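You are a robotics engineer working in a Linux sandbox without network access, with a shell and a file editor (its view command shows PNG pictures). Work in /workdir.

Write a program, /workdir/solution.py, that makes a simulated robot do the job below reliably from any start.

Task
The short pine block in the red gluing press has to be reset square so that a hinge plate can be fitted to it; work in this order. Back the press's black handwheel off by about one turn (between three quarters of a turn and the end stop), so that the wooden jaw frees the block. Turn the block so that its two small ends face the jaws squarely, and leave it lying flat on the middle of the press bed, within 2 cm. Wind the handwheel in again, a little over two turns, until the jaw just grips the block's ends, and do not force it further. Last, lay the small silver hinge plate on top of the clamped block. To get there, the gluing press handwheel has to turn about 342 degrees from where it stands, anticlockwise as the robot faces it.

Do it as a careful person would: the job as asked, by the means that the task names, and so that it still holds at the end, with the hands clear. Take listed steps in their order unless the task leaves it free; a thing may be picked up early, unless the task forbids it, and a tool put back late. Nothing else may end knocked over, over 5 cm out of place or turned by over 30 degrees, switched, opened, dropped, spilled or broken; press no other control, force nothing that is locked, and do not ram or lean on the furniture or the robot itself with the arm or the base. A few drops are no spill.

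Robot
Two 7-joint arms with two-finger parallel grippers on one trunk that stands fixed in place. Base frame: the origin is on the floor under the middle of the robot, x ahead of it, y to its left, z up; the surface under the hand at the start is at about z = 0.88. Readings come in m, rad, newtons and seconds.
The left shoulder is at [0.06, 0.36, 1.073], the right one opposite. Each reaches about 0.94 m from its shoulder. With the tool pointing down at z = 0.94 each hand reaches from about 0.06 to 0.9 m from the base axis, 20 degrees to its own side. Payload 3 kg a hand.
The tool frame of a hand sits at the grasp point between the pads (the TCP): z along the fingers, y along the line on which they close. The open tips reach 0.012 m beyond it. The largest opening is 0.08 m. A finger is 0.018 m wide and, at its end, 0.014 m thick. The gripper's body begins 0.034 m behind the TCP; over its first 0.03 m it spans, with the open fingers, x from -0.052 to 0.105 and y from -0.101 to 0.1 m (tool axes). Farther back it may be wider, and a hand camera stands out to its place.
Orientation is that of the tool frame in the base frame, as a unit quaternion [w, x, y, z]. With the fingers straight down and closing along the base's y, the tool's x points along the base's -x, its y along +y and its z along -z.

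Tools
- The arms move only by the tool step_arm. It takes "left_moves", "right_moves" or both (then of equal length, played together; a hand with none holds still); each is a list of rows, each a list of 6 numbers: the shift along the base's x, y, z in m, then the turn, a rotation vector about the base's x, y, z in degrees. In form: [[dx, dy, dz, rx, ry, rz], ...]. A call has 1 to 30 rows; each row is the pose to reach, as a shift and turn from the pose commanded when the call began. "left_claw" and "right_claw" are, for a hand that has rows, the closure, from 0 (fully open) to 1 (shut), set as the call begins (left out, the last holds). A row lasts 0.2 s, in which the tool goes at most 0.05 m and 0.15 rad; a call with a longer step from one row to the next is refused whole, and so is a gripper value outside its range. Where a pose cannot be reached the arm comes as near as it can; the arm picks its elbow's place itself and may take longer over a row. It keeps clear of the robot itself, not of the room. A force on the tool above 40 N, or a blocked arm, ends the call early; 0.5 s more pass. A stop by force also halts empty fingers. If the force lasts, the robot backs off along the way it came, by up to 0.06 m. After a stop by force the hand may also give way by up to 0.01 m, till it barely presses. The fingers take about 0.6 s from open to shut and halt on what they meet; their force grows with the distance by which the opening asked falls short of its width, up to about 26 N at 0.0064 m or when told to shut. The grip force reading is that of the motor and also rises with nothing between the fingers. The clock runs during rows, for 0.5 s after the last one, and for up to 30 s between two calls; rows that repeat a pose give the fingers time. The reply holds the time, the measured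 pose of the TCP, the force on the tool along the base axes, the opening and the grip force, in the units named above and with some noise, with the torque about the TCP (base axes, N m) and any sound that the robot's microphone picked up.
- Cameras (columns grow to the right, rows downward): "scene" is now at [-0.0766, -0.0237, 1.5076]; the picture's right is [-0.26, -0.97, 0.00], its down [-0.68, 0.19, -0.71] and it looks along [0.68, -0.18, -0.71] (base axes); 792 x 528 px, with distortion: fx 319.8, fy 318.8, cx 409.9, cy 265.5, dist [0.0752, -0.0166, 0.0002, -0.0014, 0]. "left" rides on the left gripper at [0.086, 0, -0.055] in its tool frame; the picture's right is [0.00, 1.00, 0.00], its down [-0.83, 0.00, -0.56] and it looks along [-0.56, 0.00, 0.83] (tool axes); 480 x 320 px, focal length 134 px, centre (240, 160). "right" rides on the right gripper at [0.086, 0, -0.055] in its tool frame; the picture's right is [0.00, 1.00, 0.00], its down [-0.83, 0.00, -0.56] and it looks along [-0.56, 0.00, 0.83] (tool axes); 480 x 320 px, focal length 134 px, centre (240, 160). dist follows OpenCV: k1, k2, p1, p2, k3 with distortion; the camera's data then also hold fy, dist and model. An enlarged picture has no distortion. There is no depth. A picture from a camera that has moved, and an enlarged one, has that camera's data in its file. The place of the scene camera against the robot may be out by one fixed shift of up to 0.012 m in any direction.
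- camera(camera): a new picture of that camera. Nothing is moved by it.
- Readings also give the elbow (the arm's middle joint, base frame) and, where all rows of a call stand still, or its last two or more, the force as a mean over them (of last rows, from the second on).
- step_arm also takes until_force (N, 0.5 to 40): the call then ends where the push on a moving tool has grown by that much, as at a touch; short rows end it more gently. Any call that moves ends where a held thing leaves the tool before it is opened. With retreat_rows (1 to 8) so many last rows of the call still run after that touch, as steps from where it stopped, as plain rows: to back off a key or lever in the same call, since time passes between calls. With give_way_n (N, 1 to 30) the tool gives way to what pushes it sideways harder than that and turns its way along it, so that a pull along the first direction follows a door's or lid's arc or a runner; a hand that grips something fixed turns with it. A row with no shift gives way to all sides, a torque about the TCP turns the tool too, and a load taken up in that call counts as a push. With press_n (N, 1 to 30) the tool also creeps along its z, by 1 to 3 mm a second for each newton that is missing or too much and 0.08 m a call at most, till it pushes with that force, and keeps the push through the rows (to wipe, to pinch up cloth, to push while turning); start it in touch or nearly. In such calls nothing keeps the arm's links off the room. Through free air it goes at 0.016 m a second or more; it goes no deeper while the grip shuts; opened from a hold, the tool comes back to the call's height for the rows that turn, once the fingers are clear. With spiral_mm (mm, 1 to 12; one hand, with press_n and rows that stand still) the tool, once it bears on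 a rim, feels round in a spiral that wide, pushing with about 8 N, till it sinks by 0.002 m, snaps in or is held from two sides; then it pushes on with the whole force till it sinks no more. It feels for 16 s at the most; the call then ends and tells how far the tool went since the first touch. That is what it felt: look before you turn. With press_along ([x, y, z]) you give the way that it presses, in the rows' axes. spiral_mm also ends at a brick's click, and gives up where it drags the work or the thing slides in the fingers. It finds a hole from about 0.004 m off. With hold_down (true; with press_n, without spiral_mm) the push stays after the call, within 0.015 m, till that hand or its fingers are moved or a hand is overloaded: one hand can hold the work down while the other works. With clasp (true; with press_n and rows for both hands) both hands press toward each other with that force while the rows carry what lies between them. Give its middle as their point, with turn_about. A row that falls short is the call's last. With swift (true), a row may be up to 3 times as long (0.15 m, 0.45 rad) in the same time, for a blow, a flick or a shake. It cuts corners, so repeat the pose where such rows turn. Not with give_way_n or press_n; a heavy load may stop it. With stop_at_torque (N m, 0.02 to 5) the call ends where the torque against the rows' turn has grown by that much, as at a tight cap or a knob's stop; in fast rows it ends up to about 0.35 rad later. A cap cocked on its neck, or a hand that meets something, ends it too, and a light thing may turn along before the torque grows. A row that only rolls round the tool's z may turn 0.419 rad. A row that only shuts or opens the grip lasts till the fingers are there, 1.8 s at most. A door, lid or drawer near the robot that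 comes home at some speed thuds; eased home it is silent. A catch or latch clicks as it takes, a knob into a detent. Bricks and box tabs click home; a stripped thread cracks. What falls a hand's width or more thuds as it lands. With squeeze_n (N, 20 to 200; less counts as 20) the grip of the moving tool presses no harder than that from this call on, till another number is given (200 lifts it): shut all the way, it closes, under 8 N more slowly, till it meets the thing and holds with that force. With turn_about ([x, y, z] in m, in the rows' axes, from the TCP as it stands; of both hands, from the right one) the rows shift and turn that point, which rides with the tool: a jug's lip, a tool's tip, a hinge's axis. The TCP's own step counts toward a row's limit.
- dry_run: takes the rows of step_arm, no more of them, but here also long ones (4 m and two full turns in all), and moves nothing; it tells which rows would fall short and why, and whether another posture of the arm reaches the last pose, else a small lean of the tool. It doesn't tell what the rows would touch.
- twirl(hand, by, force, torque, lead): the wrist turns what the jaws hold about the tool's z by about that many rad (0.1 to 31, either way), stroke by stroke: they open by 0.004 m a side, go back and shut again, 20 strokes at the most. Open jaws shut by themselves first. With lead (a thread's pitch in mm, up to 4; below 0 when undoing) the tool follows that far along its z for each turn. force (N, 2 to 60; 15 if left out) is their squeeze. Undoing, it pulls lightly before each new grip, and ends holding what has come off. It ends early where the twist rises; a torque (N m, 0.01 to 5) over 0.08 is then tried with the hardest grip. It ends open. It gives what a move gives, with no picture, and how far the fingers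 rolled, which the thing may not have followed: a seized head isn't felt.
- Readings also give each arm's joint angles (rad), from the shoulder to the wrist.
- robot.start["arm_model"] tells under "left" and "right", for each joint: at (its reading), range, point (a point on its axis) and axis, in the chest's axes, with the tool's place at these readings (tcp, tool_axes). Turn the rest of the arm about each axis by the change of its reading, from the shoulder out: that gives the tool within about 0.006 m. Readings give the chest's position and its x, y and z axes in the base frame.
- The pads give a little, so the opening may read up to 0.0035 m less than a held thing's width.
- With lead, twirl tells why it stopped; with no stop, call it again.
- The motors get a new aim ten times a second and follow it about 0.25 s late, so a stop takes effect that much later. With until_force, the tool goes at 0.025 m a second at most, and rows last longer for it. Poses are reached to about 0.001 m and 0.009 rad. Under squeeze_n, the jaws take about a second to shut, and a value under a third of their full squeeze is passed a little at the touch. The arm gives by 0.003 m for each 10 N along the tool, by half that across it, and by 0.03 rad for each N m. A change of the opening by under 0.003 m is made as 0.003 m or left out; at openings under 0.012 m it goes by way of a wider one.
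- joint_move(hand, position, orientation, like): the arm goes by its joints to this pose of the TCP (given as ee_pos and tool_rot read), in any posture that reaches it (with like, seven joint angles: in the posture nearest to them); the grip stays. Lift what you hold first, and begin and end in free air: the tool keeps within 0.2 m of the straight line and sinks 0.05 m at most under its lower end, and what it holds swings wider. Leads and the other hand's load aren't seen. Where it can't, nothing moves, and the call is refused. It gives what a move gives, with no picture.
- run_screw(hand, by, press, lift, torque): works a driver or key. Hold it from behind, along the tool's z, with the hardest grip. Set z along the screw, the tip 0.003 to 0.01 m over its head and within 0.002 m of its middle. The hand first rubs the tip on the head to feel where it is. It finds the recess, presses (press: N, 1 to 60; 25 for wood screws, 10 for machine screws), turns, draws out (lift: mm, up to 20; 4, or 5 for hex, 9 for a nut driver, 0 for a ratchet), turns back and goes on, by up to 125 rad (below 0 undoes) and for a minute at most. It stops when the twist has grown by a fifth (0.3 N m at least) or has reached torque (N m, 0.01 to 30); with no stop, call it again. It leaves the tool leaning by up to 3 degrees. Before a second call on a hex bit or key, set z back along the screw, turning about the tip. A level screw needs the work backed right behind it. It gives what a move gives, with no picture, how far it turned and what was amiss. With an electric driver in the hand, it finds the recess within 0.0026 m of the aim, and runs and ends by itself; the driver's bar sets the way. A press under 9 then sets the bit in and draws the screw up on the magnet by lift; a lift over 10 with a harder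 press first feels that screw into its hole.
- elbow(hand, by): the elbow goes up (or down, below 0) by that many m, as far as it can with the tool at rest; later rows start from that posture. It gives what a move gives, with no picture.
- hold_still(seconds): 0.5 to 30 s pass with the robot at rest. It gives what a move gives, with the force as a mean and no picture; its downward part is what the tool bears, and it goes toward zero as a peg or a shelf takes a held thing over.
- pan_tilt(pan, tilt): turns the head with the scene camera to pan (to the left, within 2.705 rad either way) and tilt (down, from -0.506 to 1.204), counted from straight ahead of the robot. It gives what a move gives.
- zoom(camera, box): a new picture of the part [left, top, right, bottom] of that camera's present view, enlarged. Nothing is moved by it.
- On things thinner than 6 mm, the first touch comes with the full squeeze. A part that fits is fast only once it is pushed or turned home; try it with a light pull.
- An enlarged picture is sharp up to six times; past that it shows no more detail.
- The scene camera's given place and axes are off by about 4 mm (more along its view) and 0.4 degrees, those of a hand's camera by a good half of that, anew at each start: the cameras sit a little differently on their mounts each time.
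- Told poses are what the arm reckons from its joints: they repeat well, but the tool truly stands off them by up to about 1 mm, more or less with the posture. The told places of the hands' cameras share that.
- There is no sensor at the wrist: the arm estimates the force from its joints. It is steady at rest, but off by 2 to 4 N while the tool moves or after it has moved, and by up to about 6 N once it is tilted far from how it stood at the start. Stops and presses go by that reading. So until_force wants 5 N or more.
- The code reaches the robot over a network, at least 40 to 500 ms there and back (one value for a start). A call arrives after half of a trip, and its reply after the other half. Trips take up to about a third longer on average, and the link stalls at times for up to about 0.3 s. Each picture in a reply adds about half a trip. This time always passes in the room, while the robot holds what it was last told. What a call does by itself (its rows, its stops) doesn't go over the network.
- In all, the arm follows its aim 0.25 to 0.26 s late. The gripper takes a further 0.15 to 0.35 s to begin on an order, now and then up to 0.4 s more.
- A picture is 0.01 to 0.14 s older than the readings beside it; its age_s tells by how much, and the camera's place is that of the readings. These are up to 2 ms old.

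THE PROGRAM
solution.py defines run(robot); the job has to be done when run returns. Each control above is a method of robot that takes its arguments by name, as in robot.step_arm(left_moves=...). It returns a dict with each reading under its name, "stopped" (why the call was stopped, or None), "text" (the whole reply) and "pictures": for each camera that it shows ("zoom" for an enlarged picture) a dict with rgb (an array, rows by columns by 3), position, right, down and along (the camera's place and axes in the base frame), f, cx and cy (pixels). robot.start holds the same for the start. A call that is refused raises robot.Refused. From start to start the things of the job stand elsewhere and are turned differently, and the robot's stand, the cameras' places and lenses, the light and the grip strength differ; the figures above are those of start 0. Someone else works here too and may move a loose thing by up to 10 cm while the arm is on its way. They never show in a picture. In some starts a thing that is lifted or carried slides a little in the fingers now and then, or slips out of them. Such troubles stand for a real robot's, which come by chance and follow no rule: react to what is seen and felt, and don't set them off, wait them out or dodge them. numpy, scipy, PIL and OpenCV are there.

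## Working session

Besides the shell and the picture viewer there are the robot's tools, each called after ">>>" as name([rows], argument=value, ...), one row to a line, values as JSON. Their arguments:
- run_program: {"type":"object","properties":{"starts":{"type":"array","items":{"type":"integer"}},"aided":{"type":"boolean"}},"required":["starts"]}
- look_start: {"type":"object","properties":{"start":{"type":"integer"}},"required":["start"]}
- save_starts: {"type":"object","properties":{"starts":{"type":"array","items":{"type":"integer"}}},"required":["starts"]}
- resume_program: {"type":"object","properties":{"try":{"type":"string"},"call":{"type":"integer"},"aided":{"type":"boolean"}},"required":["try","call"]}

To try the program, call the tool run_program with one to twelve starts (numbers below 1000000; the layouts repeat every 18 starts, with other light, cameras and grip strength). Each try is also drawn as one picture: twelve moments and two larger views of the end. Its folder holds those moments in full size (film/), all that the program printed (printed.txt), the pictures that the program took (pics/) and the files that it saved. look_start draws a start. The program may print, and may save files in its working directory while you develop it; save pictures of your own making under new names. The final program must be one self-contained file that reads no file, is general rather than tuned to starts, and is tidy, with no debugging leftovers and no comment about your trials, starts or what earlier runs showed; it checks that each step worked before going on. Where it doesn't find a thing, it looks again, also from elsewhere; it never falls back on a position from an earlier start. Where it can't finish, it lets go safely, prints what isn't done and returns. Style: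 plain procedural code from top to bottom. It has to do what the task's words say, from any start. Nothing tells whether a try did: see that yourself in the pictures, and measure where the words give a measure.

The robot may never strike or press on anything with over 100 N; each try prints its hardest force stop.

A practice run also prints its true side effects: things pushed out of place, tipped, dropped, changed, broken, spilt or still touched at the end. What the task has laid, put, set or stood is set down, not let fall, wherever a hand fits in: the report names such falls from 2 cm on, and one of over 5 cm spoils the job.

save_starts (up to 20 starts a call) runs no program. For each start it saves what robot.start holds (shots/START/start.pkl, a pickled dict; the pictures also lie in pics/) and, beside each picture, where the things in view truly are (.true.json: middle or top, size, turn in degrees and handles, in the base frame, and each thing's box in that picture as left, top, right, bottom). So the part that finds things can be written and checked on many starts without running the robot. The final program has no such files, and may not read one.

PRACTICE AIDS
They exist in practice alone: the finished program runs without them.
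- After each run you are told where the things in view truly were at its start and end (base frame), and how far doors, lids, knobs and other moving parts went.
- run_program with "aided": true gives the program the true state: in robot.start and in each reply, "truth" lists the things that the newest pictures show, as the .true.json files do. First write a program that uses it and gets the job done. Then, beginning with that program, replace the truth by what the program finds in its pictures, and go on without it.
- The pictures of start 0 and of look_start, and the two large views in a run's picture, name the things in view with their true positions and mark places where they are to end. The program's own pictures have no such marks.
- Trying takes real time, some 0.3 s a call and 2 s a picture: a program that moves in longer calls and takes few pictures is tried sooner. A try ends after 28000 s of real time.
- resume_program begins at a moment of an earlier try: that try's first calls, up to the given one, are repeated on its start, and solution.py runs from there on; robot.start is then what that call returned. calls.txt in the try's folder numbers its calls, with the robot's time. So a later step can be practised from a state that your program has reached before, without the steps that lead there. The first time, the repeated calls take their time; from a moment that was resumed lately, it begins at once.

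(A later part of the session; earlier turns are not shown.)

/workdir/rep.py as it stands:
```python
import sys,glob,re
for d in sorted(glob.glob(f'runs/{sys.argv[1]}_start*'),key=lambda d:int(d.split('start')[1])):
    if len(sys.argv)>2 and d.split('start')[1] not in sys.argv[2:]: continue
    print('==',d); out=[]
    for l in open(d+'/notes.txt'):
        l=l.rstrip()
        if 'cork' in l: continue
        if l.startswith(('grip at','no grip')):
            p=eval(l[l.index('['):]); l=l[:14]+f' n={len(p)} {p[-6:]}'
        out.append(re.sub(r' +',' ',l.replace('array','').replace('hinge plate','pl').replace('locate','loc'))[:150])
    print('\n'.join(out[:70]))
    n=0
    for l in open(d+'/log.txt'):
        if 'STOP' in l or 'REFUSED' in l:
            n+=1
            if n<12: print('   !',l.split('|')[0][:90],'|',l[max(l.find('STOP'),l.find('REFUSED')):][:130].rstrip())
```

>>> run_program(starts=[36,40,41,42,45,47,48,50,52])

```text
start 36: the program ran to its end; ended at 484 s after 225 calls; force stops 0; side effects: none; picture: runs/024_start36/film.png
truly, at the start (base frame, m): gluing press handwheel middle [0.278, -0.107, 0.952], turned to 432.0 degrees (shut 0.0, open 1080.0); pine offcut middle [0.568, -0.055, 0.916], turned 26.0 degrees; gluing press bed top [0.563, -0.1, 0.9], turned -90.0 degrees; hinge plate middle [0.56, 0.034, 0.885], turned -105.0 degrees; compressor regulator middle [0.74, 0.005, 1.13], turned to -0.0 degrees (shut 0.0, open 180.0); compressor switch middle [0.748, 0.05, 1.08], turned to -7.0 degrees (shut -7.0, open 7.0); compressor relief pull middle [0.712, -0.07, 1.01], slid to -0.0 (shut 0.0, open 0.008); gluing press jaw middle [0.503, -0.1, 0.922], slid to 0.012 (shut 0.0, open 0.03); compressor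 drain valve middle [0.715, 0.153, 0.935], turned to -0.0 degrees (shut 0.0, open 90.0); front right screw middle [0.47, 0.239, 0.982], turned to 0.0 degrees (shut 0.0, open 1800.0); cork sanding block middle [0.507, 0.15, 0.896], turned 8.0 degrees; glue pot switch middle [0.596, -0.518, 0.906], turned to -7.0 degrees (shut -7.0, open 7.0); carpenter pencil middle [0.83, 0.099, 0.884], turned 70.0 degrees; glue brush middle [0.408, -0.562, 0.887], turned 80.0 degrees; drill driver direction switch middle [0.811, 0.427, 1.116], turned to 7.0 degrees (shut -7.0, open 7.0); drill driver middle [0.813, 0.415, 1.022], turned 100.0 degrees
truly, at the end (base frame, m): gluing press handwheel middle [0.278, -0.098, 0.943], turned to 913.2 degrees (shut 0.0, open 1080.0); pine offcut middle [0.575, -0.1, 0.916], turned 0.0 degrees; gluing press bed top [0.563, -0.1, 0.9], turned -90.0 degrees; hinge plate middle [0.574, -0.101, 0.937], turned 180.0 degrees; front right screw middle [0.47, 0.239, 0.982], turned to 0.0 degrees (shut 0.0, open 1800.0); cork sanding block middle [0.507, 0.15, 0.896], turned 8.0 degrees; air clamp ram middle [0.45, -0.79, 0.968], slid to -0.0 (shut 0.0, open 0.045); compressor regulator middle [0.74, 0.005, 1.13], turned to -0.0 degrees (shut 0.0, open 180.0); compressor switch middle [0.748, 0.05, 1.08], turned to -7.0 degrees (shut -7.0, open 7.0); glue brush middle [0.408, -0.562, 0.887], turned 80.0 degrees; gluing press jaw middle [0.516, -0.1, 0.922], slid to 0.0254 (shut 0.0, open 0.03); compressor drain valve middle [0.715, 0.153, 0.935], turned to -0.0 degrees (shut 0.0, open 90.0); front left screw middle [0.47, 0.501, 0.982], turned to 0.0 degrees (shut 0.0, open 1800.0); compressor relief pull middle [0.712, -0.07, 1.01], slid to -0.0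 (shut 0.0, open 0.008); air clamp valve middle [0.447, -0.885, 0.943], turned to 0.0 degrees (shut 0.0, open 90.0); thin packers drawer middle [0.845, 0.169, 1.226], slid to 0.0 (shut 0.0, open 0.13)
truly, parts that move: gluing press handwheel turns from 0 (shut) to 1080 (open) degrees: 432 at the start, 87 to 913.2 on the way, 913.2 at the end; compressor regulator turns from 0 (shut) to 180 (open) degrees: -0 at the start, -0 to -0 on the way, -0 at the end; compressor switch turns from -7 (shut) to 7 (open) degrees: -7 at the start, -7 to -7 on the way, -7 at the end; compressor relief pull slides from 0 (shut) to 8 (open) mm: -0 at the start, -0 to -0 on the way, -0 at the end; gluing press jaw slides from 0 (shut) to 30 (open) mm: 12 at the start, 2.4 to 25.4 on the way, 25.4 at the end; compressor drain valve turns from 0 (shut) to 90 (open) degrees: -0 at the start, -0 to -0 on the way, -0 at the end; front right screw turns from 0 (shut) to 1800 (open) degrees: 0 at the start, 0 to 0 on the way, 0 at the end; glue pot switch turns from -7 (shut) to 7 (open) degrees: -7 at the start, -7 to -7 on the way, -7 at the end
Done: the block is clamped square, with the hinge plate on it.

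start 40: the program ran to its end; ended at 388 s after 189 calls; force stops 0; side effects: none; picture: runs/024_start40/film.png
truly, at the start (base frame, m): gluing press handwheel middle [0.228, -0.057, 0.952], turned to 432.0 degrees (shut 0.0, open 1080.0); pine offcut middle [0.518, -0.005, 0.916], turned 26.0 degrees; gluing press bed top [0.513, -0.05, 0.9], turned -90.0 degrees; hinge plate middle [0.424, 0.081, 0.885], turned -118.0 degrees; front right screw middle [0.42, 0.289, 0.982], turned to 0.0 degrees (shut 0.0, open 1800.0); compressor switch middle [0.698, 0.1, 1.08], turned to -7.0 degrees (shut -7.0, open 7.0); compressor regulator middle [0.69, 0.055, 1.13], turned to -0.0 degrees (shut 0.0, open 180.0); cork sanding block middle [0.405, 0.2, 0.896], turned 8.0 degrees; compressor drain valve middle [0.665, 0.203, 0.935], turned to -0.0 degrees (shut 0.0, open 90.0); compressor relief pull middle [0.662, -0.02, 1.01], slid to -0.0 (shut 0.0, open 0.008); gluing press jaw middle [0.453, -0.05, 0.922], slid to 0.012 (shut 0.0, open 0.03); odd fixings drawer middle [0.795, -0.053, 1.226], slid to 0.0 (shut 0.0, open 0.13); thin packers drawer middle [0.795, 0.219, 1.226], slid to 0.0 (shut 0.0, open 0.13); glue pot plug middle [0.863, -0.22, 1.059], turned -90.0 degrees; thick packers drawer middle [0.795, 0.083, 1.226], slid to -0.0 (shut 0.0, open 0.13); drill bits drawer middle [0.795, -0.053, 1.307], slid to -0.0 (shut 0.0, open 0.13)
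truly, at the end (base frame, m): gluing press handwheel middle [0.228, -0.048, 0.943], turned to 912.7 degrees (shut 0.0, open 1080.0); pine offcut middle [0.525, -0.049, 0.916], turned 0.0 degrees; gluing press bed top [0.513, -0.05, 0.9], turned -90.0 degrees; hinge plate middle [0.525, -0.049, 0.937], turned -180.0 degrees; front right screw middle [0.42, 0.289, 0.982], turned to 0.0 degrees (shut 0.0, open 1800.0); cork sanding block middle [0.405, 0.2, 0.896], turned 8.0 degrees; air clamp ram middle [0.4, -0.74, 0.968], slid to -0.0 (shut 0.0, open 0.045); compressor regulator middle [0.69, 0.055, 1.13], turned to -0.0 degrees (shut 0.0, open 180.0); compressor switch middle [0.698, 0.1, 1.08], turned to -7.0 degrees (shut -7.0, open 7.0); gluing press jaw middle [0.466, -0.05, 0.922], slid to 0.0254 (shut 0.0, open 0.03); glue brush middle [0.358, -0.512, 0.887], turned 80.0 degrees; air clamp valve middle [0.397, -0.835, 0.943], turned to 0.0 degrees (shut 0.0, open 90.0); compressor drain valve middle [0.665, 0.203, 0.935], turned to -0.0 degrees (shut 0.0, open 90.0); glue pot switch middle [0.546, -0.468, 0.906], turned to -7.0 degrees (shut -7.0, open 7.0); compressor relief pull middle [0.662, -0.02, 1.01], slid to -0.0 (shut 0.0, open 0.008); battery charger middle [0.6, -0.75, 0.902], turned -90.0 degrees
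truly, parts that move: gluing press handwheel turns from 0 (shut) to 1080 (open) degrees: 432 at the start, 85.9 to 912.7 on the way, 912.7 at the end; front right screw turns from 0 (shut) to 1800 (open) degrees: 0 at the start, 0 to 0 on the way, 0 at the end; compressor switch turns from -7 (shut) to 7 (open) degrees: -7 at the start, -7 to -7 on the way, -7 at the end; compressor regulator turns from 0 (shut) to 180 (open) degrees: -0 at the start, -0 to -0 on the way, -0 at the end; compressor drain valve turns from 0 (shut) to 90 (open) degrees: -0 at the start, -0 to -0 on the way, -0 at the end; compressor relief pull slides from 0 (shut) to 8 (open) mm: -0 at the start, -0 to -0 on the way, -0 at the end; gluing press jaw slides from 0 (shut) to 30 (open) mm: 12 at the start, 2.4 to 25.4 on the way, 25.4 at the end; odd fixings drawer slides from 0 (shut) to 130 (open) mm: 0 at the start, 0 to 0 on the way, 0 at the end
Done: the block is clamped square, with the hinge plate on it.

start 41: the program ran to its end; ended at 422 s after 203 calls; force stops 0; side effects: none; picture: runs/024_start41/film.png
truly, at the start (base frame, m): gluing press handwheel middle [0.278, -0.107, 0.952], turned to 432.0 degrees (shut 0.0, open 1080.0); pine offcut middle [0.568, -0.055, 0.916], turned 26.0 degrees; gluing press bed top [0.563, -0.1, 0.9], turned -90.0 degrees; hinge plate middle [0.605, 0.078, 0.885], turned -121.0 degrees; glue pot switch middle [0.596, -0.518, 0.906], turned to -7.0 degrees (shut -7.0, open 7.0); glue pot plug middle [0.913, -0.27, 1.059], turned -90.0 degrees; glue pot cord middle [0.855, -0.331, 0.916]; cork sanding block middle [0.468, 0.15, 0.896], turned 8.0 degrees; compressor relief pull middle [0.712, -0.07, 1.01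], slid to -0.0 (shut 0.0, open 0.008); gluing press jaw middle [0.503, -0.1, 0.922], slid to 0.012 (shut 0.0, open 0.03); glue brush middle [0.408, -0.562, 0.887], turned 80.0 degrees; odd fixings drawer middle [0.845, -0.103, 1.226], slid to 0.0 (shut 0.0, open 0.13); drill bits drawer middle [0.845, -0.103, 1.307], slid to -0.0 (shut 0.0, open 0.13); compressor switch middle [0.748, 0.05, 1.08], turned to -7.0 degrees (shut -7.0, open 7.0); hinge plates drawer middle [0.845, -0.103, 1.388], slid to 0.0 (shut 0.0, open 0.13)
truly, at the end (base frame, m): gluing press handwheel middle [0.278, -0.098, 0.943], turned to 913.2 degrees (shut 0.0, open 1080.0); pine offcut middle [0.575, -0.1, 0.916], turned 0.0 degrees; gluing press bed top [0.563, -0.1, 0.9], turned -90.0 degrees; hinge plate middle [0.571, -0.102, 0.937], turned -90.0 degrees; cork sanding block middle [0.468, 0.15, 0.896], turned 8.0 degrees; air clamp ram middle [0.45, -0.79, 0.968], slid to -0.0 (shut 0.0, open 0.045); compressor regulator middle [0.74, 0.005, 1.13], turned to -0.0 degrees (shut 0.0, open 180.0); compressor switch middle [0.748, 0.05, 1.08], turned to -7.0 degrees (shut -7.0, open 7.0); glue brush middle [0.408, -0.562, 0.887], turned 80.0 degrees; gluing press jaw middle [0.516, -0.1, 0.922], slid to 0.0254 (shut 0.0, open 0.03); compressor drain valve middle [0.715, 0.153, 0.935], turned to -0.0 degrees (shut 0.0, open 90.0); glue pot switch middle [0.596, -0.518, 0.906], turned to -7.0 degrees (shut -7.0, open 7.0); compressor relief pull middle [0.712, -0.07, 1.01], slid to -0.0 (shut 0.0, open 0.008); air clamp valve middle [0.447, -0.885, 0.943], turned to 0.0 degrees (shut 0.0, open 90.0); thin packers drawer middle [0.845, 0.169, 1.226], slid to 0.0 (shut 0.0, open 0.13);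 thick packers drawer middle [0.845, 0.033, 1.226], slid to -0.0 (shut 0.0, open 0.13)
truly, parts that move: gluing press handwheel turns from 0 (shut) to 1080 (open) degrees: 432 at the start, 86.4 to 913.2 on the way, 913.2 at the end; glue pot switch turns from -7 (shut) to 7 (open) degrees: -7 at the start, -7 to -7 on the way, -7 at the end; compressor relief pull slides from 0 (shut) to 8 (open) mm: -0 at the start, -0 to -0 on the way, -0 at the end; gluing press jaw slides from 0 (shut) to 30 (open) mm: 12 at the start, 2.4 to 25.4 on the way, 25.4 at the end; odd fixings drawer slides from 0 (shut) to 130 (open) mm: 0 at the start, 0 to 0 on the way, 0 at the end; drill bits drawer slides from 0 (shut) to 130 (open) mm: -0 at the start, -0 to -0 on the way, -0 at the end; compressor switch turns from -7 (shut) to 7 (open) degrees: -7 at the start, -7 to -7 on the way, -7 at the end; hinge plates drawer slides from 0 (shut) to 130 (open) mm: 0 at the start, 0 to 0 on the way, 0 at the end
Done: the block is clamped square, with the hinge plate on it.

start 42: the program ran to its end; ended at 455 s after 221 calls; force stops 0; side effects: none; picture: runs/024_start42/film.png
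truly, at the start (base frame, m): gluing press handwheel middle [0.278, -0.107, 0.952], turned to 432.0 degrees (shut 0.0, open 1080.0); pine offcut middle [0.568, -0.055, 0.916], turned 26.0 degrees; gluing press bed top [0.563, -0.1, 0.9], turned -90.0 degrees; hinge plate middle [0.461, -0.208, 0.885], turned -70.0 degrees; compressor regulator middle [0.74, 0.005, 1.13], turned to -0.0 degrees (shut 0.0, open 180.0); compressor switch middle [0.748, 0.05, 1.08], turned to -7.0 degrees (shut -7.0, open 7.0); compressor relief pull middle [0.712, -0.07, 1.01], slid to -0.0 (shut 0.0, open 0.008); gluing press jaw middle [0.503, -0.1, 0.922], slid to 0.012 (shut 0.0, open 0.03); front right screw middle [0.47, 0.239, 0.982], turned to 0.0 degrees (shut 0.0, open 1800.0); cork sanding block middle [0.39, 0.032, 0.896], turned 8.0 degrees; compressor drain valve middle [0.715, 0.153, 0.935], turned to -0.0 degrees (shut 0.0, open 90.0); glue brush middle [0.408, -0.562, 0.887], turned 80.0 degrees; glue pot switch middle [0.596, -0.518, 0.906], turned to -7.0 degrees (shut -7.0, open 7.0); carpenter pencil middle [0.83, 0.099, 0.884], turned 70.0 degrees
truly, at the end (base frame, m): gluing press handwheel middle [0.278, -0.098, 0.943], turned to 912.8 degrees (shut 0.0, open 1080.0); pine offcut middle [0.575, -0.101, 0.916], turned 0.0 degrees; gluing press bed top [0.563, -0.1, 0.9], turned -90.0 degrees; hinge plate middle [0.575, -0.102, 0.937], turned 0.0 degrees; front right screw middle [0.47, 0.239, 0.982], turned to 0.0 degrees (shut 0.0, open 1800.0); glue brush middle [0.408, -0.562, 0.887], turned 80.0 degrees; glue pot switch middle [0.596, -0.518, 0.906], turned to -7.0 degrees (shut -7.0, open 7.0); gluing press jaw middle [0.516, -0.1, 0.922], slid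 to 0.0254 (shut 0.0, open 0.03); drill driver direction switch middle [0.811, 0.427, 1.116], turned to 7.0 degrees (shut -7.0, open 7.0); drill driver chuck middle [0.798, 0.5, 1.082], turned to 0.0 degrees (shut 0.0, open 360.0); steel knobs drawer middle [0.845, 0.305, 1.226], slid to 0.0 (shut 0.0, open 0.13); drill driver middle [0.813, 0.415, 1.022], turned 100.0 degrees; red plugs drawer middle [0.845, 0.305, 1.307], slid to 0.0 (shut 0.0, open 0.13); cork sanding block middle [0.39, 0.032, 0.896], turned 8.0 degrees; compressor drain valve middle [0.715, 0.153, 0.935], turned to -0.0 degrees (shut 0.0, open 90.0); compressor relief pull middle [0.712, -0.07, 1.01], slid to -0.0 (shut 0.0, open 0.008)
truly, parts that move: gluing press handwheel turns from 0 (shut) to 1080 (open) degrees: 432 at the start, 84.6 to 912.8 on the way, 912.8 at the end; compressor regulator turns from 0 (shut) to 180 (open) degrees: -0 at the start, -0 to -0 on the way, -0 at the end; compressor switch turns from -7 (shut) to 7 (open) degrees: -7 at the start, -7 to -7 on the way, -7 at the end; compressor relief pull slides from 0 (shut) to 8 (open) mm: -0 at the start, -0 to -0 on the way, -0 at the end; gluing press jaw slides from 0 (shut) to 30 (open) mm: 12 at the start, 2.3 to 25.4 on the way, 25.4 at the end; front right screw turns from 0 (shut) to 1800 (open) degrees: 0 at the start, 0 to 0 on the way, 0 at the end; compressor drain valve turns from 0 (shut) to 90 (open) degrees: -0 at the start, -0 to -0 on the way, -0 at the end; glue pot switch turns from -7 (shut) to 7 (open) degrees: -7 at the start, -7 to -7 on the way, -7 at the end
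Done: the block is clamped square, with the hinge plate on it.

start 45: the program ran to its end; ended at 465 s after 248 calls; force stops 0; side effects: none; picture: runs/024_start45/film.png
truly, at the start (base frame, m): gluing press handwheel middle [0.278, -0.107, 0.952], turned to 432.0 degrees (shut 0.0, open 1080.0); pine offcut middle [0.568, -0.055, 0.916], turned 26.0 degrees; gluing press bed top [0.563, -0.1, 0.9], turned -90.0 degrees; hinge plate middle [0.377, 0.065, 0.885], turned -91.0 degrees; compressor regulator middle [0.74, 0.005, 1.13], turned to -0.0 degrees (shut 0.0, open 180.0); compressor switch middle [0.748, 0.05, 1.08], turned to -7.0 degrees (shut -7.0, open 7.0); front right screw middle [0.47, 0.239, 0.982], turned to 0.0 degrees (shut 0.0, open 1800.0); compressor relief pull middle [0.712, -0.07, 1.01], slid to -0.0 (shut 0.0, open 0.008); glue brush middle [0.408, -0.562, 0.887], turned 80.0 degrees; cork sanding block middle [0.465, 0.15, 0.896], turned 8.0 degrees; glue pot switch middle [0.596, -0.518, 0.906], turned to -7.0 degrees (shut -7.0, open 7.0); gluing press jaw middle [0.503, -0.1, 0.922], slid to 0.012 (shut 0.0, open 0.03); compressor drain valve middle [0.715, 0.153, 0.935], turned to -0.0 degrees (shut 0.0, open 90.0); compressor fan middle [0.825, -0.096, 1.12], turned to 0.0 degrees (shut 0.0, open 360.0); carpenter pencil middle [0.83, 0.099, 0.884], turned 70.0 degrees
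truly, at the end (base frame, m): gluing press handwheel middle [0.278, -0.098, 0.943], turned to 912.4 degrees (shut 0.0, open 1080.0); pine offcut middle [0.575, -0.099, 0.916], turned 0.0 degrees; gluing press bed top [0.563, -0.1, 0.9], turned -90.0 degrees; hinge plate middle [0.577, -0.099, 0.937], turned 0.0 degrees; front right screw middle [0.47, 0.239, 0.982], turned to 0.0 degrees (shut 0.0, open 1800.0); cork sanding block middle [0.465, 0.15, 0.896], turned 8.0 degrees; air clamp ram middle [0.45, -0.79, 0.968], slid to -0.0 (shut 0.0, open 0.045); compressor regulator middle [0.74, 0.005, 1.13], turned to -0.0 degrees (shut 0.0, open 180.0); compressor switch middle [0.748, 0.05, 1.08], turned to -7.0 degrees (shut -7.0, open 7.0); glue brush middle [0.408, -0.562, 0.887], turned 80.0 degrees; gluing press jaw middle [0.516, -0.1, 0.922], slid to 0.0253 (shut 0.0, open 0.03); compressor drain valve middle [0.715, 0.153, 0.935], turned to -0.0 degrees (shut 0.0, open 90.0); glue pot switch middle [0.596, -0.518, 0.906], turned to -7.0 degrees (shut -7.0, open 7.0); front left screw middle [0.47, 0.501, 0.982], turned to 0.0 degrees (shut 0.0, open 1800.0); compressor relief pull middle [0.712, -0.07, 1.01], slid to -0.0 (shut 0.0, open 0.008); front left screw thread middle [0.47, 0.501, 0.962], slid to 0.0 (shut 0.0, open 0.015)
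truly, parts that move: gluing press handwheel turns from 0 (shut) to 1080 (open) degrees: 432 at the start, 90.7 to 912.4 on the way, 912.4 at the end; compressor regulator turns from 0 (shut) to 180 (open) degrees: -0 at the start, -0 to -0 on the way, -0 at the end; compressor switch turns from -7 (shut) to 7 (open) degrees: -7 at the start, -7 to -7 on the way, -7 at the end; front right screw turns from 0 (shut) to 1800 (open) degrees: 0 at the start, 0 to 0 on the way, 0 at the end; compressor relief pull slides from 0 (shut) to 8 (open) mm: -0 at the start, -0 to -0 on the way, -0 at the end; glue pot switch turns from -7 (shut) to 7 (open) degrees: -7 at the start, -7 to -7 on the way, -7 at the end; gluing press jaw slides from 0 (shut) to 30 (open) mm: 12 at the start, 2.5 to 25.3 on the way, 25.3 at the end; compressor drain valve turns from 0 (shut) to 90 (open) degrees: -0 at the start, -0 to -0 on the way, -0 at the end
Done: the block is clamped square, with the hinge plate on it.

start 47: the program ran to its end; ended at 442 s after 214 calls; force stops 0; side effects: none; picture: runs/024_start47/film.png
truly, at the start (base frame, m): gluing press handwheel middle [0.228, -0.057, 0.952], turned to 432.0 degrees (shut 0.0, open 1080.0); pine offcut middle [0.517, -0.105, 0.916], turned 26.0 degrees; gluing press bed top [0.513, -0.05, 0.9], turned -90.0 degrees; hinge plate middle [0.617, 0.212, 0.885], turned -126.0 degrees; compressor switch middle [0.698, 0.1, 1.08], turned to -7.0 degrees (shut -7.0, open 7.0); compressor regulator middle [0.69, 0.055, 1.13], turned to -0.0 degrees (shut 0.0, open 180.0); back right screw middle [0.54, 0.289, 0.967], turned to 1800.0 degrees (shut 0.0, open 1800.0); compressor relief pull middle [0.662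, -0.02, 1.01], slid to -0.0 (shut 0.0, open 0.008); front right screw middle [0.42, 0.289, 0.982], turned to 0.0 degrees (shut 0.0, open 1800.0); compressor drain valve middle [0.665, 0.203, 0.935], turned to -0.0 degrees (shut 0.0, open 90.0); cork sanding block middle [0.467, 0.2, 0.896], turned 8.0 degrees; front right screw thread middle [0.42, 0.289, 0.962], slid to 0.0 (shut 0.0, open 0.015); gluing press jaw middle [0.453, -0.05, 0.922], slid to 0.012 (shut 0.0, open 0.03); thick packers drawer middle [0.795, 0.083, 1.226], slid to -0.0 (shut 0.0, open 0.13); odd fixings drawer middle [0.795, -0.053, 1.226], slid to 0.0 (shut 0.0, open 0.13); glue pot switch middle [0.546, -0.468, 0.906], turned to -7.0 degrees (shut -7.0, open 7.0)
truly, at the end (base frame, m): gluing press handwheel middle [0.228, -0.048, 0.943], turned to 912.1 degrees (shut 0.0, open 1080.0); pine offcut middle [0.525, -0.05, 0.916], turned 0.0 degrees; gluing press bed top [0.513, -0.05, 0.9], turned -90.0 degrees; hinge plate middle [0.524, -0.048, 0.937], turned -92.0 degrees; front right screw middle [0.42, 0.289, 0.982], turned to 0.0 degrees (shut 0.0, open 1800.0); front right screw thread middle [0.42, 0.289, 0.962], slid to 0.0 (shut 0.0, open 0.015); back right screw middle [0.54, 0.289, 0.967], turned to 1800.0 degrees (shut 0.0, open 1800.0); cork sanding block middle [0.467, 0.2, 0.896], turned 8.0 degrees; air clamp ram middle [0.4, -0.74, 0.968], slid to -0.0 (shut 0.0, open 0.045); compressor regulator middle [0.69, 0.055, 1.13], turned to -0.0 degrees (shut 0.0, open 180.0); compressor switch middle [0.698, 0.1, 1.08], turned to -7.0 degrees (shut -7.0, open 7.0); gluing press jaw middle [0.466, -0.05, 0.922], slid to 0.0253 (shut 0.0, open 0.03); glue brush middle [0.358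, -0.512, 0.887], turned 80.0 degrees; air clamp valve middle [0.397, -0.835, 0.943], turned to 0.0 degrees (shut 0.0, open 90.0); compressor drain valve middle [0.665, 0.203, 0.935], turned to -0.0 degrees (shut 0.0, open 90.0); glue pot switch middle [0.546, -0.468, 0.906], turned to -7.0 degrees (shut -7.0, open 7.0)
truly, parts that move: gluing press handwheel turns from 0 (shut) to 1080 (open) degrees: 432 at the start, 87.7 to 912.1 on the way, 912.1 at the end; compressor switch turns from -7 (shut) to 7 (open) degrees: -7 at the start, -7 to -7 on the way, -7 at the end; compressor regulator turns from 0 (shut) to 180 (open) degrees: -0 at the start, -0 to -0 on the way, -0 at the end; back right screw turns from 0 (shut) to 1800 (open) degrees: 1800 at the start, 1800 to 1800 on the way, 1800 at the end; compressor relief pull slides from 0 (shut) to 8 (open) mm: -0 at the start, -0 to -0 on the way, -0 at the end; front right screw turns from 0 (shut) to 1800 (open) degrees: 0 at the start, 0 to 0 on the way, 0 at the end; compressor drain valve turns from 0 (shut) to 90 (open) degrees: -0 at the start, -0 to -0 on the way, -0 at the end; front right screw thread slides from 0 (shut) to 15 (open) mm: 0 at the start, 0 to 0 on the way, 0 at the end
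Done: the block is clamped square, with the hinge plate on it.

start 48: the program ran to its end; ended at 417 s after 195 calls; force stops 0; side effects: none; picture: runs/024_start48/film.png
truly, at the start (base frame, m): gluing press handwheel middle [0.278, -0.057, 0.952], turned to 432.0 degrees (shut 0.0, open 1080.0); pine offcut middle [0.568, -0.005, 0.916], turned 26.0 degrees; gluing press bed top [0.563, -0.05, 0.9], turned -90.0 degrees; hinge plate middle [0.605, 0.128, 0.885], turned 11.0 degrees; compressor regulator middle [0.74, 0.055, 1.13], turned to -0.0 degrees (shut 0.0, open 180.0); compressor switch middle [0.748, 0.1, 1.08], turned to -7.0 degrees (shut -7.0, open 7.0); front right screw middle [0.47, 0.289, 0.982], turned to 0.0 degrees (shut 0.0, open 1800.0); compressor drain valve middle [0.715, 0.203, 0.935], turned to -0.0 degrees (shut 0.0, open 90.0); compressor relief pull middle [0.712, -0.02, 1.01], slid to -0.0 (shut 0.0, open 0.008); thick packers drawer middle [0.845, 0.083, 1.226], slid to -0.0 (shut 0.0, open 0.13); coach screws drawer middle [0.845, 0.083, 1.307], slid to 0.0 (shut 0.0, open 0.13); compressor fan middle [0.825, -0.046, 1.12], turned to 0.0 degrees (shut 0.0, open 360.0); gluing press jaw middle [0.503, -0.05, 0.922], slid to 0.012 (shut 0.0, open 0.03); steel knobs drawer middle [0.845, 0.355, 1.226], slid to 0.0 (shut 0.0, open 0.13); cork sanding block middle [0.39, 0.086, 0.896], turned 8.0 degrees; odd fixings drawer middle [0.845, -0.053, 1.226], slid to 0.0 (shut 0.0, open 0.13)
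truly, at the end (base frame, m): gluing press handwheel middle [0.278, -0.048, 0.943], turned to 912.7 degrees (shut 0.0, open 1080.0); pine offcut middle [0.575, -0.05, 0.916], turned 0.0 degrees; gluing press bed top [0.563, -0.05, 0.9], turned -90.0 degrees; hinge plate middle [0.573, -0.051, 0.937], turned 90.0 degrees; front right screw middle [0.47, 0.289, 0.982], turned to 0.0 degrees (shut 0.0, open 1800.0); cork sanding block middle [0.39, 0.086, 0.896], turned 8.0 degrees; air clamp ram middle [0.45, -0.74, 0.968], slid to -0.0 (shut 0.0, open 0.045); compressor regulator middle [0.74, 0.055, 1.13], turned to -0.0 degrees (shut 0.0, open 180.0); compressor switch middle [0.748, 0.1, 1.08], turned to -7.0 degrees (shut -7.0, open 7.0); gluing press jaw middle [0.516, -0.05, 0.922], slid to 0.0254 (shut 0.0, open 0.03); glue brush middle [0.408, -0.512, 0.887], turned 80.0 degrees; air clamp valve middle [0.447, -0.835, 0.943], turned to 0.0 degrees (shut 0.0, open 90.0); compressor drain valve middle [0.715, 0.203, 0.935], turned to -0.0 degrees (shut 0.0, open 90.0); compressor relief pull middle [0.712, -0.02, 1.01], slid to -0.0 (shut 0.0, open 0.008); glue pot switch middle [0.596, -0.468, 0.906], turned to -7.0 degrees (shut -7.0, open 7.0); thin packers drawer middle [0.845, 0.219, 1.226], slid to 0.0 (shut 0.0, open 0.13)
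truly, parts that move: gluing press handwheel turns from 0 (shut) to 1080 (open) degrees: 432 at the start, 85.9 to 912.7 on the way, 912.7 at the end; compressor regulator turns from 0 (shut) to 180 (open) degrees: -0 at the start, -0 to -0 on the way, -0 at the end; compressor switch turns from -7 (shut) to 7 (open) degrees: -7 at the start, -7 to -7 on the way, -7 at the end; front right screw turns from 0 (shut) to 1800 (open) degrees: 0 at the start, 0 to 0 on the way, 0 at the end; compressor drain valve turns from 0 (shut) to 90 (open) degrees: -0 at the start, -0 to -0 on the way, -0 at the end; compressor relief pull slides from 0 (shut) to 8 (open) mm: -0 at the start, -0 to -0 on the way, -0 at the end; thick packers drawer slides from 0 (shut) to 130 (open) mm: -0 at the start, -0 to -0 on the way, -0 at the end; coach screws drawer slides from 0 (shut) to 130 (open) mm: 0 at the start, 0 to 0 on the way, 0 at the end
Done: the block is clamped square, with the hinge plate on it.

start 50: the program ran to its end; ended at 522 s after 230 calls; force stops 0; side effects: none; picture: runs/024_start50/film.png
truly, at the start (base frame, m): gluing press handwheel middle [0.328, -0.057, 0.952], turned to 432.0 degrees (shut 0.0, open 1080.0); pine offcut middle [0.618, -0.005, 0.916], turned 26.0 degrees; gluing press bed top [0.613, -0.05, 0.9], turned -90.0 degrees; hinge plate middle [0.685, 0.128, 0.885], turned -83.0 degrees; gluing press jaw middle [0.553, -0.05, 0.922], slid to 0.012 (shut 0.0, open 0.03); cork sanding block middle [0.475, 0.2, 0.896], turned 8.0 degrees; compressor regulator middle [0.79, 0.055, 1.13], turned to -0.0 degrees (shut 0.0, open 180.0); compressor switch middle [0.798, 0.1, 1.08], turned to -7.0 degrees (shut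 -7.0, open 7.0); glue pot switch middle [0.646, -0.468, 0.906], turned to -7.0 degrees (shut -7.0, open 7.0); compressor relief pull middle [0.762, -0.02, 1.01], slid to -0.0 (shut 0.0, open 0.008); glue brush middle [0.458, -0.512, 0.887], turned 80.0 degrees; compressor drain valve middle [0.765, 0.203, 0.935], turned to -0.0 degrees (shut 0.0, open 90.0)
truly, at the end (base frame, m): gluing press handwheel middle [0.328, -0.048, 0.943], turned to 913.1 degrees (shut 0.0, open 1080.0); pine offcut middle [0.625, -0.049, 0.916], turned 0.0 degrees; gluing press bed top [0.613, -0.05, 0.9], turned -90.0 degrees; hinge plate middle [0.625, -0.048, 0.937], turned -89.0 degrees; cork sanding block middle [0.475, 0.2, 0.896], turned 8.0 degrees; air clamp ram middle [0.5, -0.74, 0.968], slid to -0.0 (shut 0.0, open 0.045); compressor regulator middle [0.79, 0.055, 1.13], turned to -0.0 degrees (shut 0.0, open 180.0); compressor switch middle [0.798, 0.1, 1.08], turned to -7.0 degrees (shut -7.0, open 7.0); gluing press jaw middle [0.566, -0.05, 0.922], slid to 0.0254 (shut 0.0, open 0.03); glue brush middle [0.458, -0.512, 0.887], turned 80.0 degrees; compressor drain valve middle [0.765, 0.203, 0.935], turned to -0.0 degrees (shut 0.0, open 90.0); air clamp valve middle [0.497, -0.835, 0.943], turned to 0.0 degrees (shut 0.0, open 90.0); front left screw middle [0.52, 0.551, 0.982], turned to 0.0 degrees (shut 0.0, open 1800.0); compressor relief pull middle [0.762, -0.02, 1.01], slid to -0.0 (shut 0.0, open 0.008); glue pot switch middle [0.646, -0.468, 0.906], turned to -7.0 degrees (shut -7.0, open 7.0); thin packers drawer middle [0.895, 0.219, 1.226], slid to 0.0 (shut 0.0, open 0.13)
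truly, parts that move: gluing press handwheel turns from 0 (shut) to 1080 (open) degrees: 432 at the start, 89.5 to 913.1 on the way, 913.1 at the end; gluing press jaw slides from 0 (shut) to 30 (open) mm: 12 at the start, 2.5 to 25.4 on the way, 25.4 at the end; compressor regulator turns from 0 (shut) to 180 (open) degrees: -0 at the start, -0 to -0 on the way, -0 at the end; compressor switch turns from -7 (shut) to 7 (open) degrees: -7 at the start, -7 to -7 on the way, -7 at the end; glue pot switch turns from -7 (shut) to 7 (open) degrees: -7 at the start, -7 to -7 on the way, -7 at the end; compressor relief pull slides from 0 (shut) to 8 (open) mm: -0 at the start, -0 to -0 on the way, -0 at the end; compressor drain valve turns from 0 (shut) to 90 (open) degrees: -0 at the start, -0 to -0 on the way, -0 at the end; front right screw turns from 0 (shut) to 1800 (open) degrees: 0 at the start, 0 to 0 on the way, 0 at the end
Done: the block is clamped square, with the hinge plate on it.

start 52: the program ran to its end; ended at 417 s after 198 calls; force stops 0; side effects: none; picture: runs/024_start52/film.png
truly, at the start (base frame, m): gluing press handwheel middle [0.328, -0.107, 0.952], turned to 432.0 degrees (shut 0.0, open 1080.0); pine offcut middle [0.618, -0.055, 0.916], turned 26.0 degrees; gluing press bed top [0.613, -0.1, 0.9], turned -90.0 degrees; hinge plate middle [0.565, 0.009, 0.885], turned 119.0 degrees; cork sanding block middle [0.559, 0.15, 0.896], turned 8.0 degrees; compressor switch middle [0.798, 0.05, 1.08], turned to -7.0 degrees (shut -7.0, open 7.0); compressor regulator middle [0.79, 0.005, 1.13], turned to -0.0 degrees (shut 0.0, open 180.0); gluing press jaw middle [0.553, -0.1, 0.922], slid to 0.012 (shut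 0.0, open 0.03); compressor drain valve middle [0.765, 0.153, 0.935], turned to -0.0 degrees (shut 0.0, open 90.0); glue brush middle [0.458, -0.562, 0.887], turned 80.0 degrees; compressor relief pull middle [0.762, -0.07, 1.01], slid to -0.0 (shut 0.0, open 0.008); thin packers drawer middle [0.895, 0.169, 1.226], slid to 0.0 (shut 0.0, open 0.13); glue pot switch middle [0.646, -0.518, 0.906], turned to -7.0 degrees (shut -7.0, open 7.0); brown plugs drawer middle [0.895, 0.169, 1.307], slid to 0.0 (shut 0.0, open 0.13); thick packers drawer middle [0.895, 0.033, 1.226], slid to -0.0 (shut 0.0, open 0.13); front left screw middle [0.52, 0.501, 0.982], turned to 0.0 degrees (shut 0.0, open 1800.0)
truly, at the end (base frame, m): gluing press handwheel middle [0.328, -0.098, 0.943], turned to 912.6 degrees (shut 0.0, open 1080.0); pine offcut middle [0.625, -0.099, 0.916], turned 0.0 degrees; gluing press bed top [0.613, -0.1, 0.9], turned -90.0 degrees; hinge plate middle [0.624, -0.099, 0.937], turned 179.0 degrees; cork sanding block middle [0.559, 0.15, 0.896], turned 8.0 degrees; air clamp ram middle [0.5, -0.79, 0.968], slid to -0.0 (shut 0.0, open 0.045); compressor regulator middle [0.79, 0.005, 1.13], turned to -0.0 degrees (shut 0.0, open 180.0); compressor switch middle [0.798, 0.05, 1.08], turned to -7.0 degrees (shut -7.0, open 7.0); glue brush middle [0.458, -0.562, 0.887], turned 80.0 degrees; gluing press jaw middle [0.566, -0.1, 0.922], slid to 0.0254 (shut 0.0, open 0.03); compressor drain valve middle [0.765, 0.153, 0.935], turned to -0.0 degrees (shut 0.0, open 90.0); front left screw middle [0.52, 0.501, 0.982], turned to 0.0 degrees (shut 0.0, open 1800.0); compressor relief pull middle [0.762, -0.07, 1.01], slid to -0.0 (shut 0.0, open 0.008);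 glue pot switch middle [0.646, -0.518, 0.906], turned to -7.0 degrees (shut -7.0, open 7.0); air clamp valve middle [0.497, -0.885, 0.943], turned to 0.0 degrees (shut 0.0, open 90.0); thin packers drawer middle [0.895, 0.169, 1.226], slid to 0.0 (shut 0.0, open 0.13)
truly, parts that move: gluing press handwheel turns from 0 (shut) to 1080 (open) degrees: 432 at the start, 86.3 to 912.6 on the way, 912.6 at the end; compressor switch turns from -7 (shut) to 7 (open) degrees: -7 at the start, -7 to -7 on the way, -7 at the end; compressor regulator turns from 0 (shut) to 180 (open) degrees: -0 at the start, -0 to -0 on the way, -0 at the end; gluing press jaw slides from 0 (shut) to 30 (open) mm: 12 at the start, 2.4 to 25.4 on the way, 25.4 at the end; compressor drain valve turns from 0 (shut) to 90 (open) degrees: -0 at the start, -0 to -0 on the way, -0 at the end; compressor relief pull slides from 0 (shut) to 8 (open) mm: -0 at the start, -0 to -0 on the way, -0 at the end; thin packers drawer slides from 0 (shut) to 130 (open) mm: 0 at the start, 0 to 0 on the way, 0 at the end; glue pot switch turns from -7 (shut) to 7 (open) degrees: -7 at the start, -7 to -7 on the way, -7 at the end
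Done: the block is clamped square, with the hinge plate on it.
```

```bash
cd /workdir && python rep.py 024 | grep -v -E "^ (handle fit|jaw|handle at)|^scene|^site" | cut -c1-140
```

```text
== runs/024_start36
 loc block [0.35, 0.88] [0.002 0.0475 0.02 0.4363]
 grip (6, ([0.0049, 0.0453, 0.0545]), ([26., 0.]), 0.064)
 loc block [0.0, 0.88] [0.0034 0.0458 0.02 0.4363]
 loc block [0.0, 0.85] [0.004 0.0455 0.02 0.4363]
 holds 0.0431 [-0. 0.0002 0.0006]
 carried True None 0.0431 [-0.001 0. 0.058]
 set down 0.001 0.0431 [-0.8, -0.2, 1.4]
 loc block [0.36, 0.88] [-0.002 -0.0005 0.02 0. ]
grip at 919.51 n=77 [9.1, 9.4, 10.0, 9.5, 11.5, 16.7]
 loc block [0.39, 0.74] [0.012 0.0015 0.02 0. ]
 loc pl [0.71, 0.03] [-0.0035 0.1365 0. -1.885 ]
 grip (10, ([-0.0026, 0.1387, 0.013 ]), ([-105., 0.]), 0.061)
 loc pl [0.77] [-0.0024 0.1353 0. -1.885 ]
 loc pl [0.71] [-0.003 0.134 0. -1.885]
 holds 0.0487 [0.0003 0.0001 0.0001]
 route 0.045 -180.0
 carried True None 0.0487 [ 0.015 -0.001 0.077]
 set down 0.0011 0.0487 [0.8, 0.0, 2.0]
 loc pl [0.03, 0.06, 0.72] [ 0.0113 -0.0002 0.052 -3.1416]
== runs/024_start40
 loc block [0.37, 0.85] [0. 0.0455 0.02 0.5236]
 grip (6, ([0.0033, 0.0452, 0.0545]), ([26., 0.]), 0.064)
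 loc block [0.0, 0.86] [0.0018 0.0457 0.02 0.4363]
 loc block [0.0, 0.85] [0.002 0.0456 0.02 0.4363]
 holds 0.0433 [-0.0003 0.0008 -0.0005]
 carried True None 0.0433 [0. 0. 0.057]
 set down 0.0011 0.0433 [-0.3, 0.5, 1.5]
 loc block [0.39, 0.87] [-0.002 0.0015 0.02 0. ]
grip at 918.67 n=37 [12.3, 12.9, 12.9, 14.9, 18.4, 19.8]
 loc block [0.38, 0.74] [0.012 0.0015 0.02 0. ]
 loc pl [0.76, 0.03] [-0.0905 0.1335 0. -2.0246]
 grip (10, ([-0.0893, 0.1348, 0.013 ]), ([-118., 0.]), 0.061)
 loc pl [0.76] [-0.0897 0.1316 0. -2.0246]
 loc pl [0.81] [-0.0917 0.1316 0. -2.0246]
 holds 0.0488 [-0.0001 0.0001 0.0002]
 route 0.045 -180.0
 carried True None 0.0488 [ 0.013 -0. 0.077]
 set down 0.0008 0.0488 [0.1, 0.1, 1.5]
 loc pl [0.03, 0.05, 0.72] [ 0.0097 0.0021 0.052 -3.1416]
== runs/024_start41
 loc block [0.34, 0.88] [0.002 0.0475 0.02 0.4363]
 grip (6, ([0.0036, 0.0449, 0.0545]), ([26., 0.]), 0.064)
 loc block [0.0, 0.88] [0.0021 0.0454 0.02 0.4363]
 loc block [0.0, 0.57] None
 hidden look 1.0 0.08
 loc block [0.34, 0.82] [0.002 0.0195 0.02 0.6109]
 grip (8, ([0.004 , 0.0189, 0.0545]), ([-143., 0.]), 0.064)
 hidden look 0.93 0.78
 hidden look 0.89 0.79
 holds 0.0433 [-0.0002 0.0003 0.0006]
 carried True None 0.0433 [-0. 0. 0.057]
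 set down 0.0013 0.0433 [2.4, -0.5, 2.7]
 loc block [0.34, 0.89] [-0.004 -0.0005 0.02 0. ]
grip at 921.17 n=44 [9.0, 7.6, 9.7, 10.8, 13.3, 17.9]
 loc block [0.38, 0.77] [ 0.012 -0.0005 0.02 0. ]
 loc pl [0.73, 0.03] [ 0.0415 0.18 0. -2.1642]
 grip (1, ([0.0413, 0.1798, 0.013 ]), ([-31., 0.]), 0.053)
 loc pl [0.63] [ 0.0423 0.1778 0. -2.0246]
 loc pl [0.7] [ 0.0431 0.1771 0. -2.1642]
 holds 0.0409 [-0.0006 0.0002 -0.0001]
 route 0.045 0.0
 carried True None 0.0409 [ 0.01 -0.001 0.076]
 set down 0.001 0.0409 [0.3, -0.8, 5.2]
 loc pl [0.03, 0.05, 0.78] [ 0.0067 -0.002 0.052 -1.6057]
== runs/024_start42
 loc block [0.36, 0.89] [0.004 0.0475 0.02 0.5236]
 grip (6, ([0.004 , 0.0455, 0.0545]), ([26., 0.]), 0.064)
 loc block [0.0, 0.87] [0.0025 0.046 0.02 0.4363]
 loc block [0.0, 0.84] [0.0024 0.0458 0.02 0.4363]
 holds 0.0431 [-0.0001 -0.0003 0.0004]
 carried True None 0.0431 [-0. 0. 0.058]
 set down 0.0008 0.0431 [-1.3, -0.6, 4.4]
 loc block [0.37, 0.9] [-0.002 0.0015 0.02 0. ]
grip at 920.46 n=50 [12.4, 13.4, 12.7, 13.2, 17.2, 20.5]
 loc block [0.37, 0.74] [ 0.012 -0.0005 0.02 0. ]
 loc pl [0.17, 0.05] None
 loc pl [0.18, 0.04] None
 loc pl [0.21, 0.15, 0.02] None
 loc pl [0.7, 0.14, 0.02, 0.0] [-0.103 -0.108 0. -1.1868]
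 grip (27, ([-0.0984, -0.121 , 0.0165]), ([110., 0.]), 0.026)
 loc pl [0.76] [-0.1036 -0.1083 0. -1.1868]
 loc pl [0.7] [-0.1032 -0.1078 0. -1.1868]
 holds 0.0148 [ 0.0004 -0.0002 -0. ]
 route 0.045 180.0
 carried True None 0.0148 [ 0.025 -0. 0.081]
 set down 0.0008 0.0148 [-0.3, -1.1, 1.0]
 loc pl [0.04, 0.07, 0.77] [ 0.0103 -0.001 0.052 -0.0698]
   ! 216 step_arm move<feel_to<set_down<carry [0.0, 0.0, -0.0132, 0.0, 0.0, 0.0]  | STOP ["stopped in row 3 (right hand): the force on the t
== runs/024_start45
 loc block [0.38, 0.88] [0.002 0.0475 0.02 0.4363]
 grip (6, ([0.0052, 0.0453, 0.0545]), ([26., 0.]), 0.064)
 loc block [0.0, 0.87] [0.0037 0.0458 0.02 0.4363]
 loc block [0.0, 0.86] [0.004 0.0457 0.02 0.4363]
 holds 0.0435 [ 0.0008 -0.0002 0.0001]
 carried True None 0.0435 [0. 0. 0.058]
 set down 0.0011 0.0435 [-0.5, 1.0, 2.7]
 loc block [0.4, 0.88] [-0.002 0.0015 0.02 0. ]
grip at 914.90 n=88 [11.1, 12.3, 9.8, 12.8, 14.3, 16.3]
 loc block [0.38, 0.75] [0.012 0.0015 0.02 0. ]
 loc pl [0.73, 0.03] [-0.1865 0.168 0. -1.6057]
 grip (0, ([-0.1863, 0.165 , 0.013 ]), ([-1., 0.]), 0.053)
 loc pl [0.73] [-0.1868 0.1645 0. -1.6057]
 loc pl [0.03] None
 hidden look 1.0 0.0
 grip (3, ([-0.1863, 0.165 , 0.013 ]), ([-181., 0.]), 0.053)
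 loc pl [0.73, 0.03] [-0.209 0.111 0. -1.6057]
 grip (10, ([-0.2086, 0.1118, 0.013 ]), ([-90., 0.]), 0.061)
 loc pl [0.73] [-0.2091 0.1083 0. -1.6057]
 loc pl [0.75] [-0.2089 0.1085 0. -1.6057]
 holds 0.049 [ 0. -0.0002 -0.0002]
 route 0.045 0.0
 carried True None 0.049 [0.01 0.001 0.077]
 set down 0.0028 0.049 [-1.6, -1.5, 6.1]
 loc pl [0.03, 0.06, 0.72] [0.0146 0.0021 0.052 0.0698]
   ! 242 step_arm move<feel_to<set_down<carry [0.0, 0.0, -0.0131, 0.0, 0.0, 0.0]  | STOP ["stopped in row 3 (left hand): the force on the to
== runs/024_start47
 loc block [0.42, 0.75] [ 0.002 -0.0525 0.02 0.4363]
 grip (0, ([ 0.0032, -0.0548, 0.0545]), ([26., 0.]), 0.064)
 loc block [0.0, 0.88] [-0.0003 -0.0543 0.02 0.4363]
 loc block [0.0, 0.88] [ 0.0029 -0.0535 0.02 0.4363]
 holds 0.0432 [-0.0003 -0. -0.0001]
 carried True None 0.0432 [-0.001 -0. 0.058]
 set down 0.0013 0.0432 [0.7, -0.6, 2.6]
 loc block [0.34, 0.89] [-0.004 0.0015 0.02 0. ]
grip at 916.38 n=56 [4.1, 5.1, 5.1, 6.1, 7.5, 11.9]
 loc block [0.38, 0.79] [ 0.012 -0.0005 0.02 0. ]
 loc pl [0.77, 0.02] [ 0.1045 0.2625 0. -2.1642]
 grip (67, ([0.096 , 0.251 , 0.0194]), ([54., 30.]), 0.026)
 loc pl [0.38] None
 hidden look 1.0 0.39
 loc pl [0.15] None
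 hidden look 1.0 0.02
 grip (68, ([0.096 , 0.251 , 0.0194]), ([-126., -30.]), 0.026)
 loc pl [0.7, 0.02] [ 0.0565 0.2355 0. -2.0246]
 grip (15, ([0.0566, 0.2351, 0.013 ]), ([-28., 0.]), 0.054)
 loc pl [0.78] [ 0.0561 0.2346 0. -2.0246]
 loc pl [0.76] [ 0.0566 0.2337 0. -2.0246]
 holds 0.0413 [-0.0002 0.0007 0.0004]
 route 0.045 0.0
 carried True None 0.0413 [0.01 0.001 0.077]
 set down 0.0006 0.0413 [0.8, -0.7, 1.3]
 loc pl [0.02, 0.05, 0.8] [ 0.0102 0.003 0.052 -1.6057]
== runs/024_start48
 loc block [0.37, 0.89] [0.002 0.0475 0.02 0.4363]
 grip (6, ([0.004 , 0.0452, 0.0545]), ([26., 0.]), 0.064)
 loc block [0.0, 0.88] [0.0045 0.0477 0.02 0.4363]
 loc block [0.0, 0.85] [0.0058 0.0468 0.02 0.4363]
 holds 0.0435 [ 0.0001 0.0002 -0.0004]
 carried True None 0.0435 [-0. -0. 0.058]
 set down 0.0043 0.0435 [0.3, 1.2, 13.5]
 loc block [0.38, 0.9] [-0.004 -0.0005 0.02 0. ]
grip at 919.40 n=44 [10.3, 11.7, 11.5, 13.8, 15.7, 17.6]
 loc block [0.41, 0.8] [ 0.012 -0.0005 0.02 0. ]
 loc pl [0.71, 0.12] [0.04 0.18 0. 0.2094]
 grip (1, ([0.042 , 0.1793, 0.013 ]), ([-78., 0.]), 0.053)
 loc pl [0.78] [0.0415 0.1773 0. 0.2094]
 loc pl [0.76] [0.041 0.1766 0. 0.2094]
 holds 0.0414 [-0.0003 -0.0004 0.0002]
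 route 0.045 0.0
 carried True None 0.0414 [ 0.012 -0.001 0.077]
 set down 0.0011 0.0414 [1.7, 0.6, 1.5]
 loc pl [0.04, 0.06, 0.81] [ 0.0088 -0.001 0.052 1.6057]
== runs/024_start50
 loc block [0.37, 0.88] [0.002 0.0475 0.02 0.4363]
 grip (6, ([0.0045, 0.0454, 0.0545]), ([26., 0.]), 0.064)
 loc block [0.0, 0.86] [0.003 0.0439 0.02 0.4363]
 loc block [0.0, 0.84] [0.0032 0.0451 0.02 0.4363]
 holds 0.0431 [-0.0002 -0. 0.0005]
 carried True None 0.0431 [-0. -0. 0.059]
 set down 0.0007 0.0431 [-0.6, 0.6, 4.1]
 loc block [0.37, 0.89] [-0.002 0.0015 0.02 0. ]
grip at 917.65 n=71 [10.4, 11.8, 13.1, 11.4, 14.9, 19.4]
 loc block [0.4, 0.77] [0.012 0.0015 0.02 0. ]
 loc pl [0.7, 0.06] [ 0.0715 0.18 0. -1.4661]
 grip (0, ([0.0724, 0.1792, 0.013 ]), ([7., 0.]), 0.053)
 loc pl [0.78] [ 0.0704 0.1772 0. -1.4661]
 loc pl [0.07] None
 hidden look 1.0 0.01
 grip (19, ([0.0724, 0.1792, 0.0144]), ([-173., -10.]), 0.053)
 loc pl [0.77, 0.07] [-0.0185 0.2115 0. -1.4661]
 grip (3, ([-0.0188, 0.2116, 0.013 ]), ([-175., 0.]), 0.053)
 loc pl [0.69] [-0.0193 0.2111 0. -1.4661]
 loc pl [0.69] [-0.0183 0.2106 0. -1.4661]
 holds 0.0409 [ 0.0006 0.0001 -0.0001]
 route 0.045 -180.0
 carried True None 0.0409 [0.013 0.001 0.077]
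 set down 0.0008 0.0409 [-1.9, 0.1, 1.9]
 loc pl [0.03, 0.07, 0.77] [ 0.0124 0.0026 0.052 -1.6057]
== runs/024_start52
 loc block [0.39, 0.88] [0.002 0.0475 0.02 0.4363]
 grip (6, ([0.0039, 0.0452, 0.0545]), ([25., 0.]), 0.064)
 loc block [0.0, 0.85] [0.0024 0.0457 0.02 0.4363]
 loc block [0.0, 0.82] [0.0032 0.0462 0.02 0.4363]
 holds 0.0433 [-0.0002 0.0002 0.0005]
 carried True None 0.0433 [-0. 0.001 0.059]
 set down 0.0012 0.0433 [1.4, -1.0, 5.0]
 loc block [0.46, 0.88] [-0.004 0.0015 0.02 0. ]
grip at 917.33 n=48 [13.4, 14.1, 13.8, 14.7, 18.1, 21.2]
 loc block [0.44, 0.79] [0.012 0.0015 0.02 0. ]
 loc pl [0.75, 0.02] [-0.05 0.1095 0. 2.0246]
 grip (36, ([-0.0562, 0.1217, 0.0179]), ([-63., 10.]), 0.026)
 loc pl [0.45] [-0.0489 0.1087 0. 2.0246]
 loc pl [0.25] None
 hidden look 1.0 0.22
 holds 0.0147 [0.0004 0.0007 0. ]
 route 0.045 0.0
 carried True None 0.0147 [-0.004 0.001 0.082]
 set down 0.001 0.0147 [0.3, -3.3, 7.6]
 loc pl [0.02, 0.05, 0.79] [ 0.0101 0.0014 0.052 -3.1416]
```

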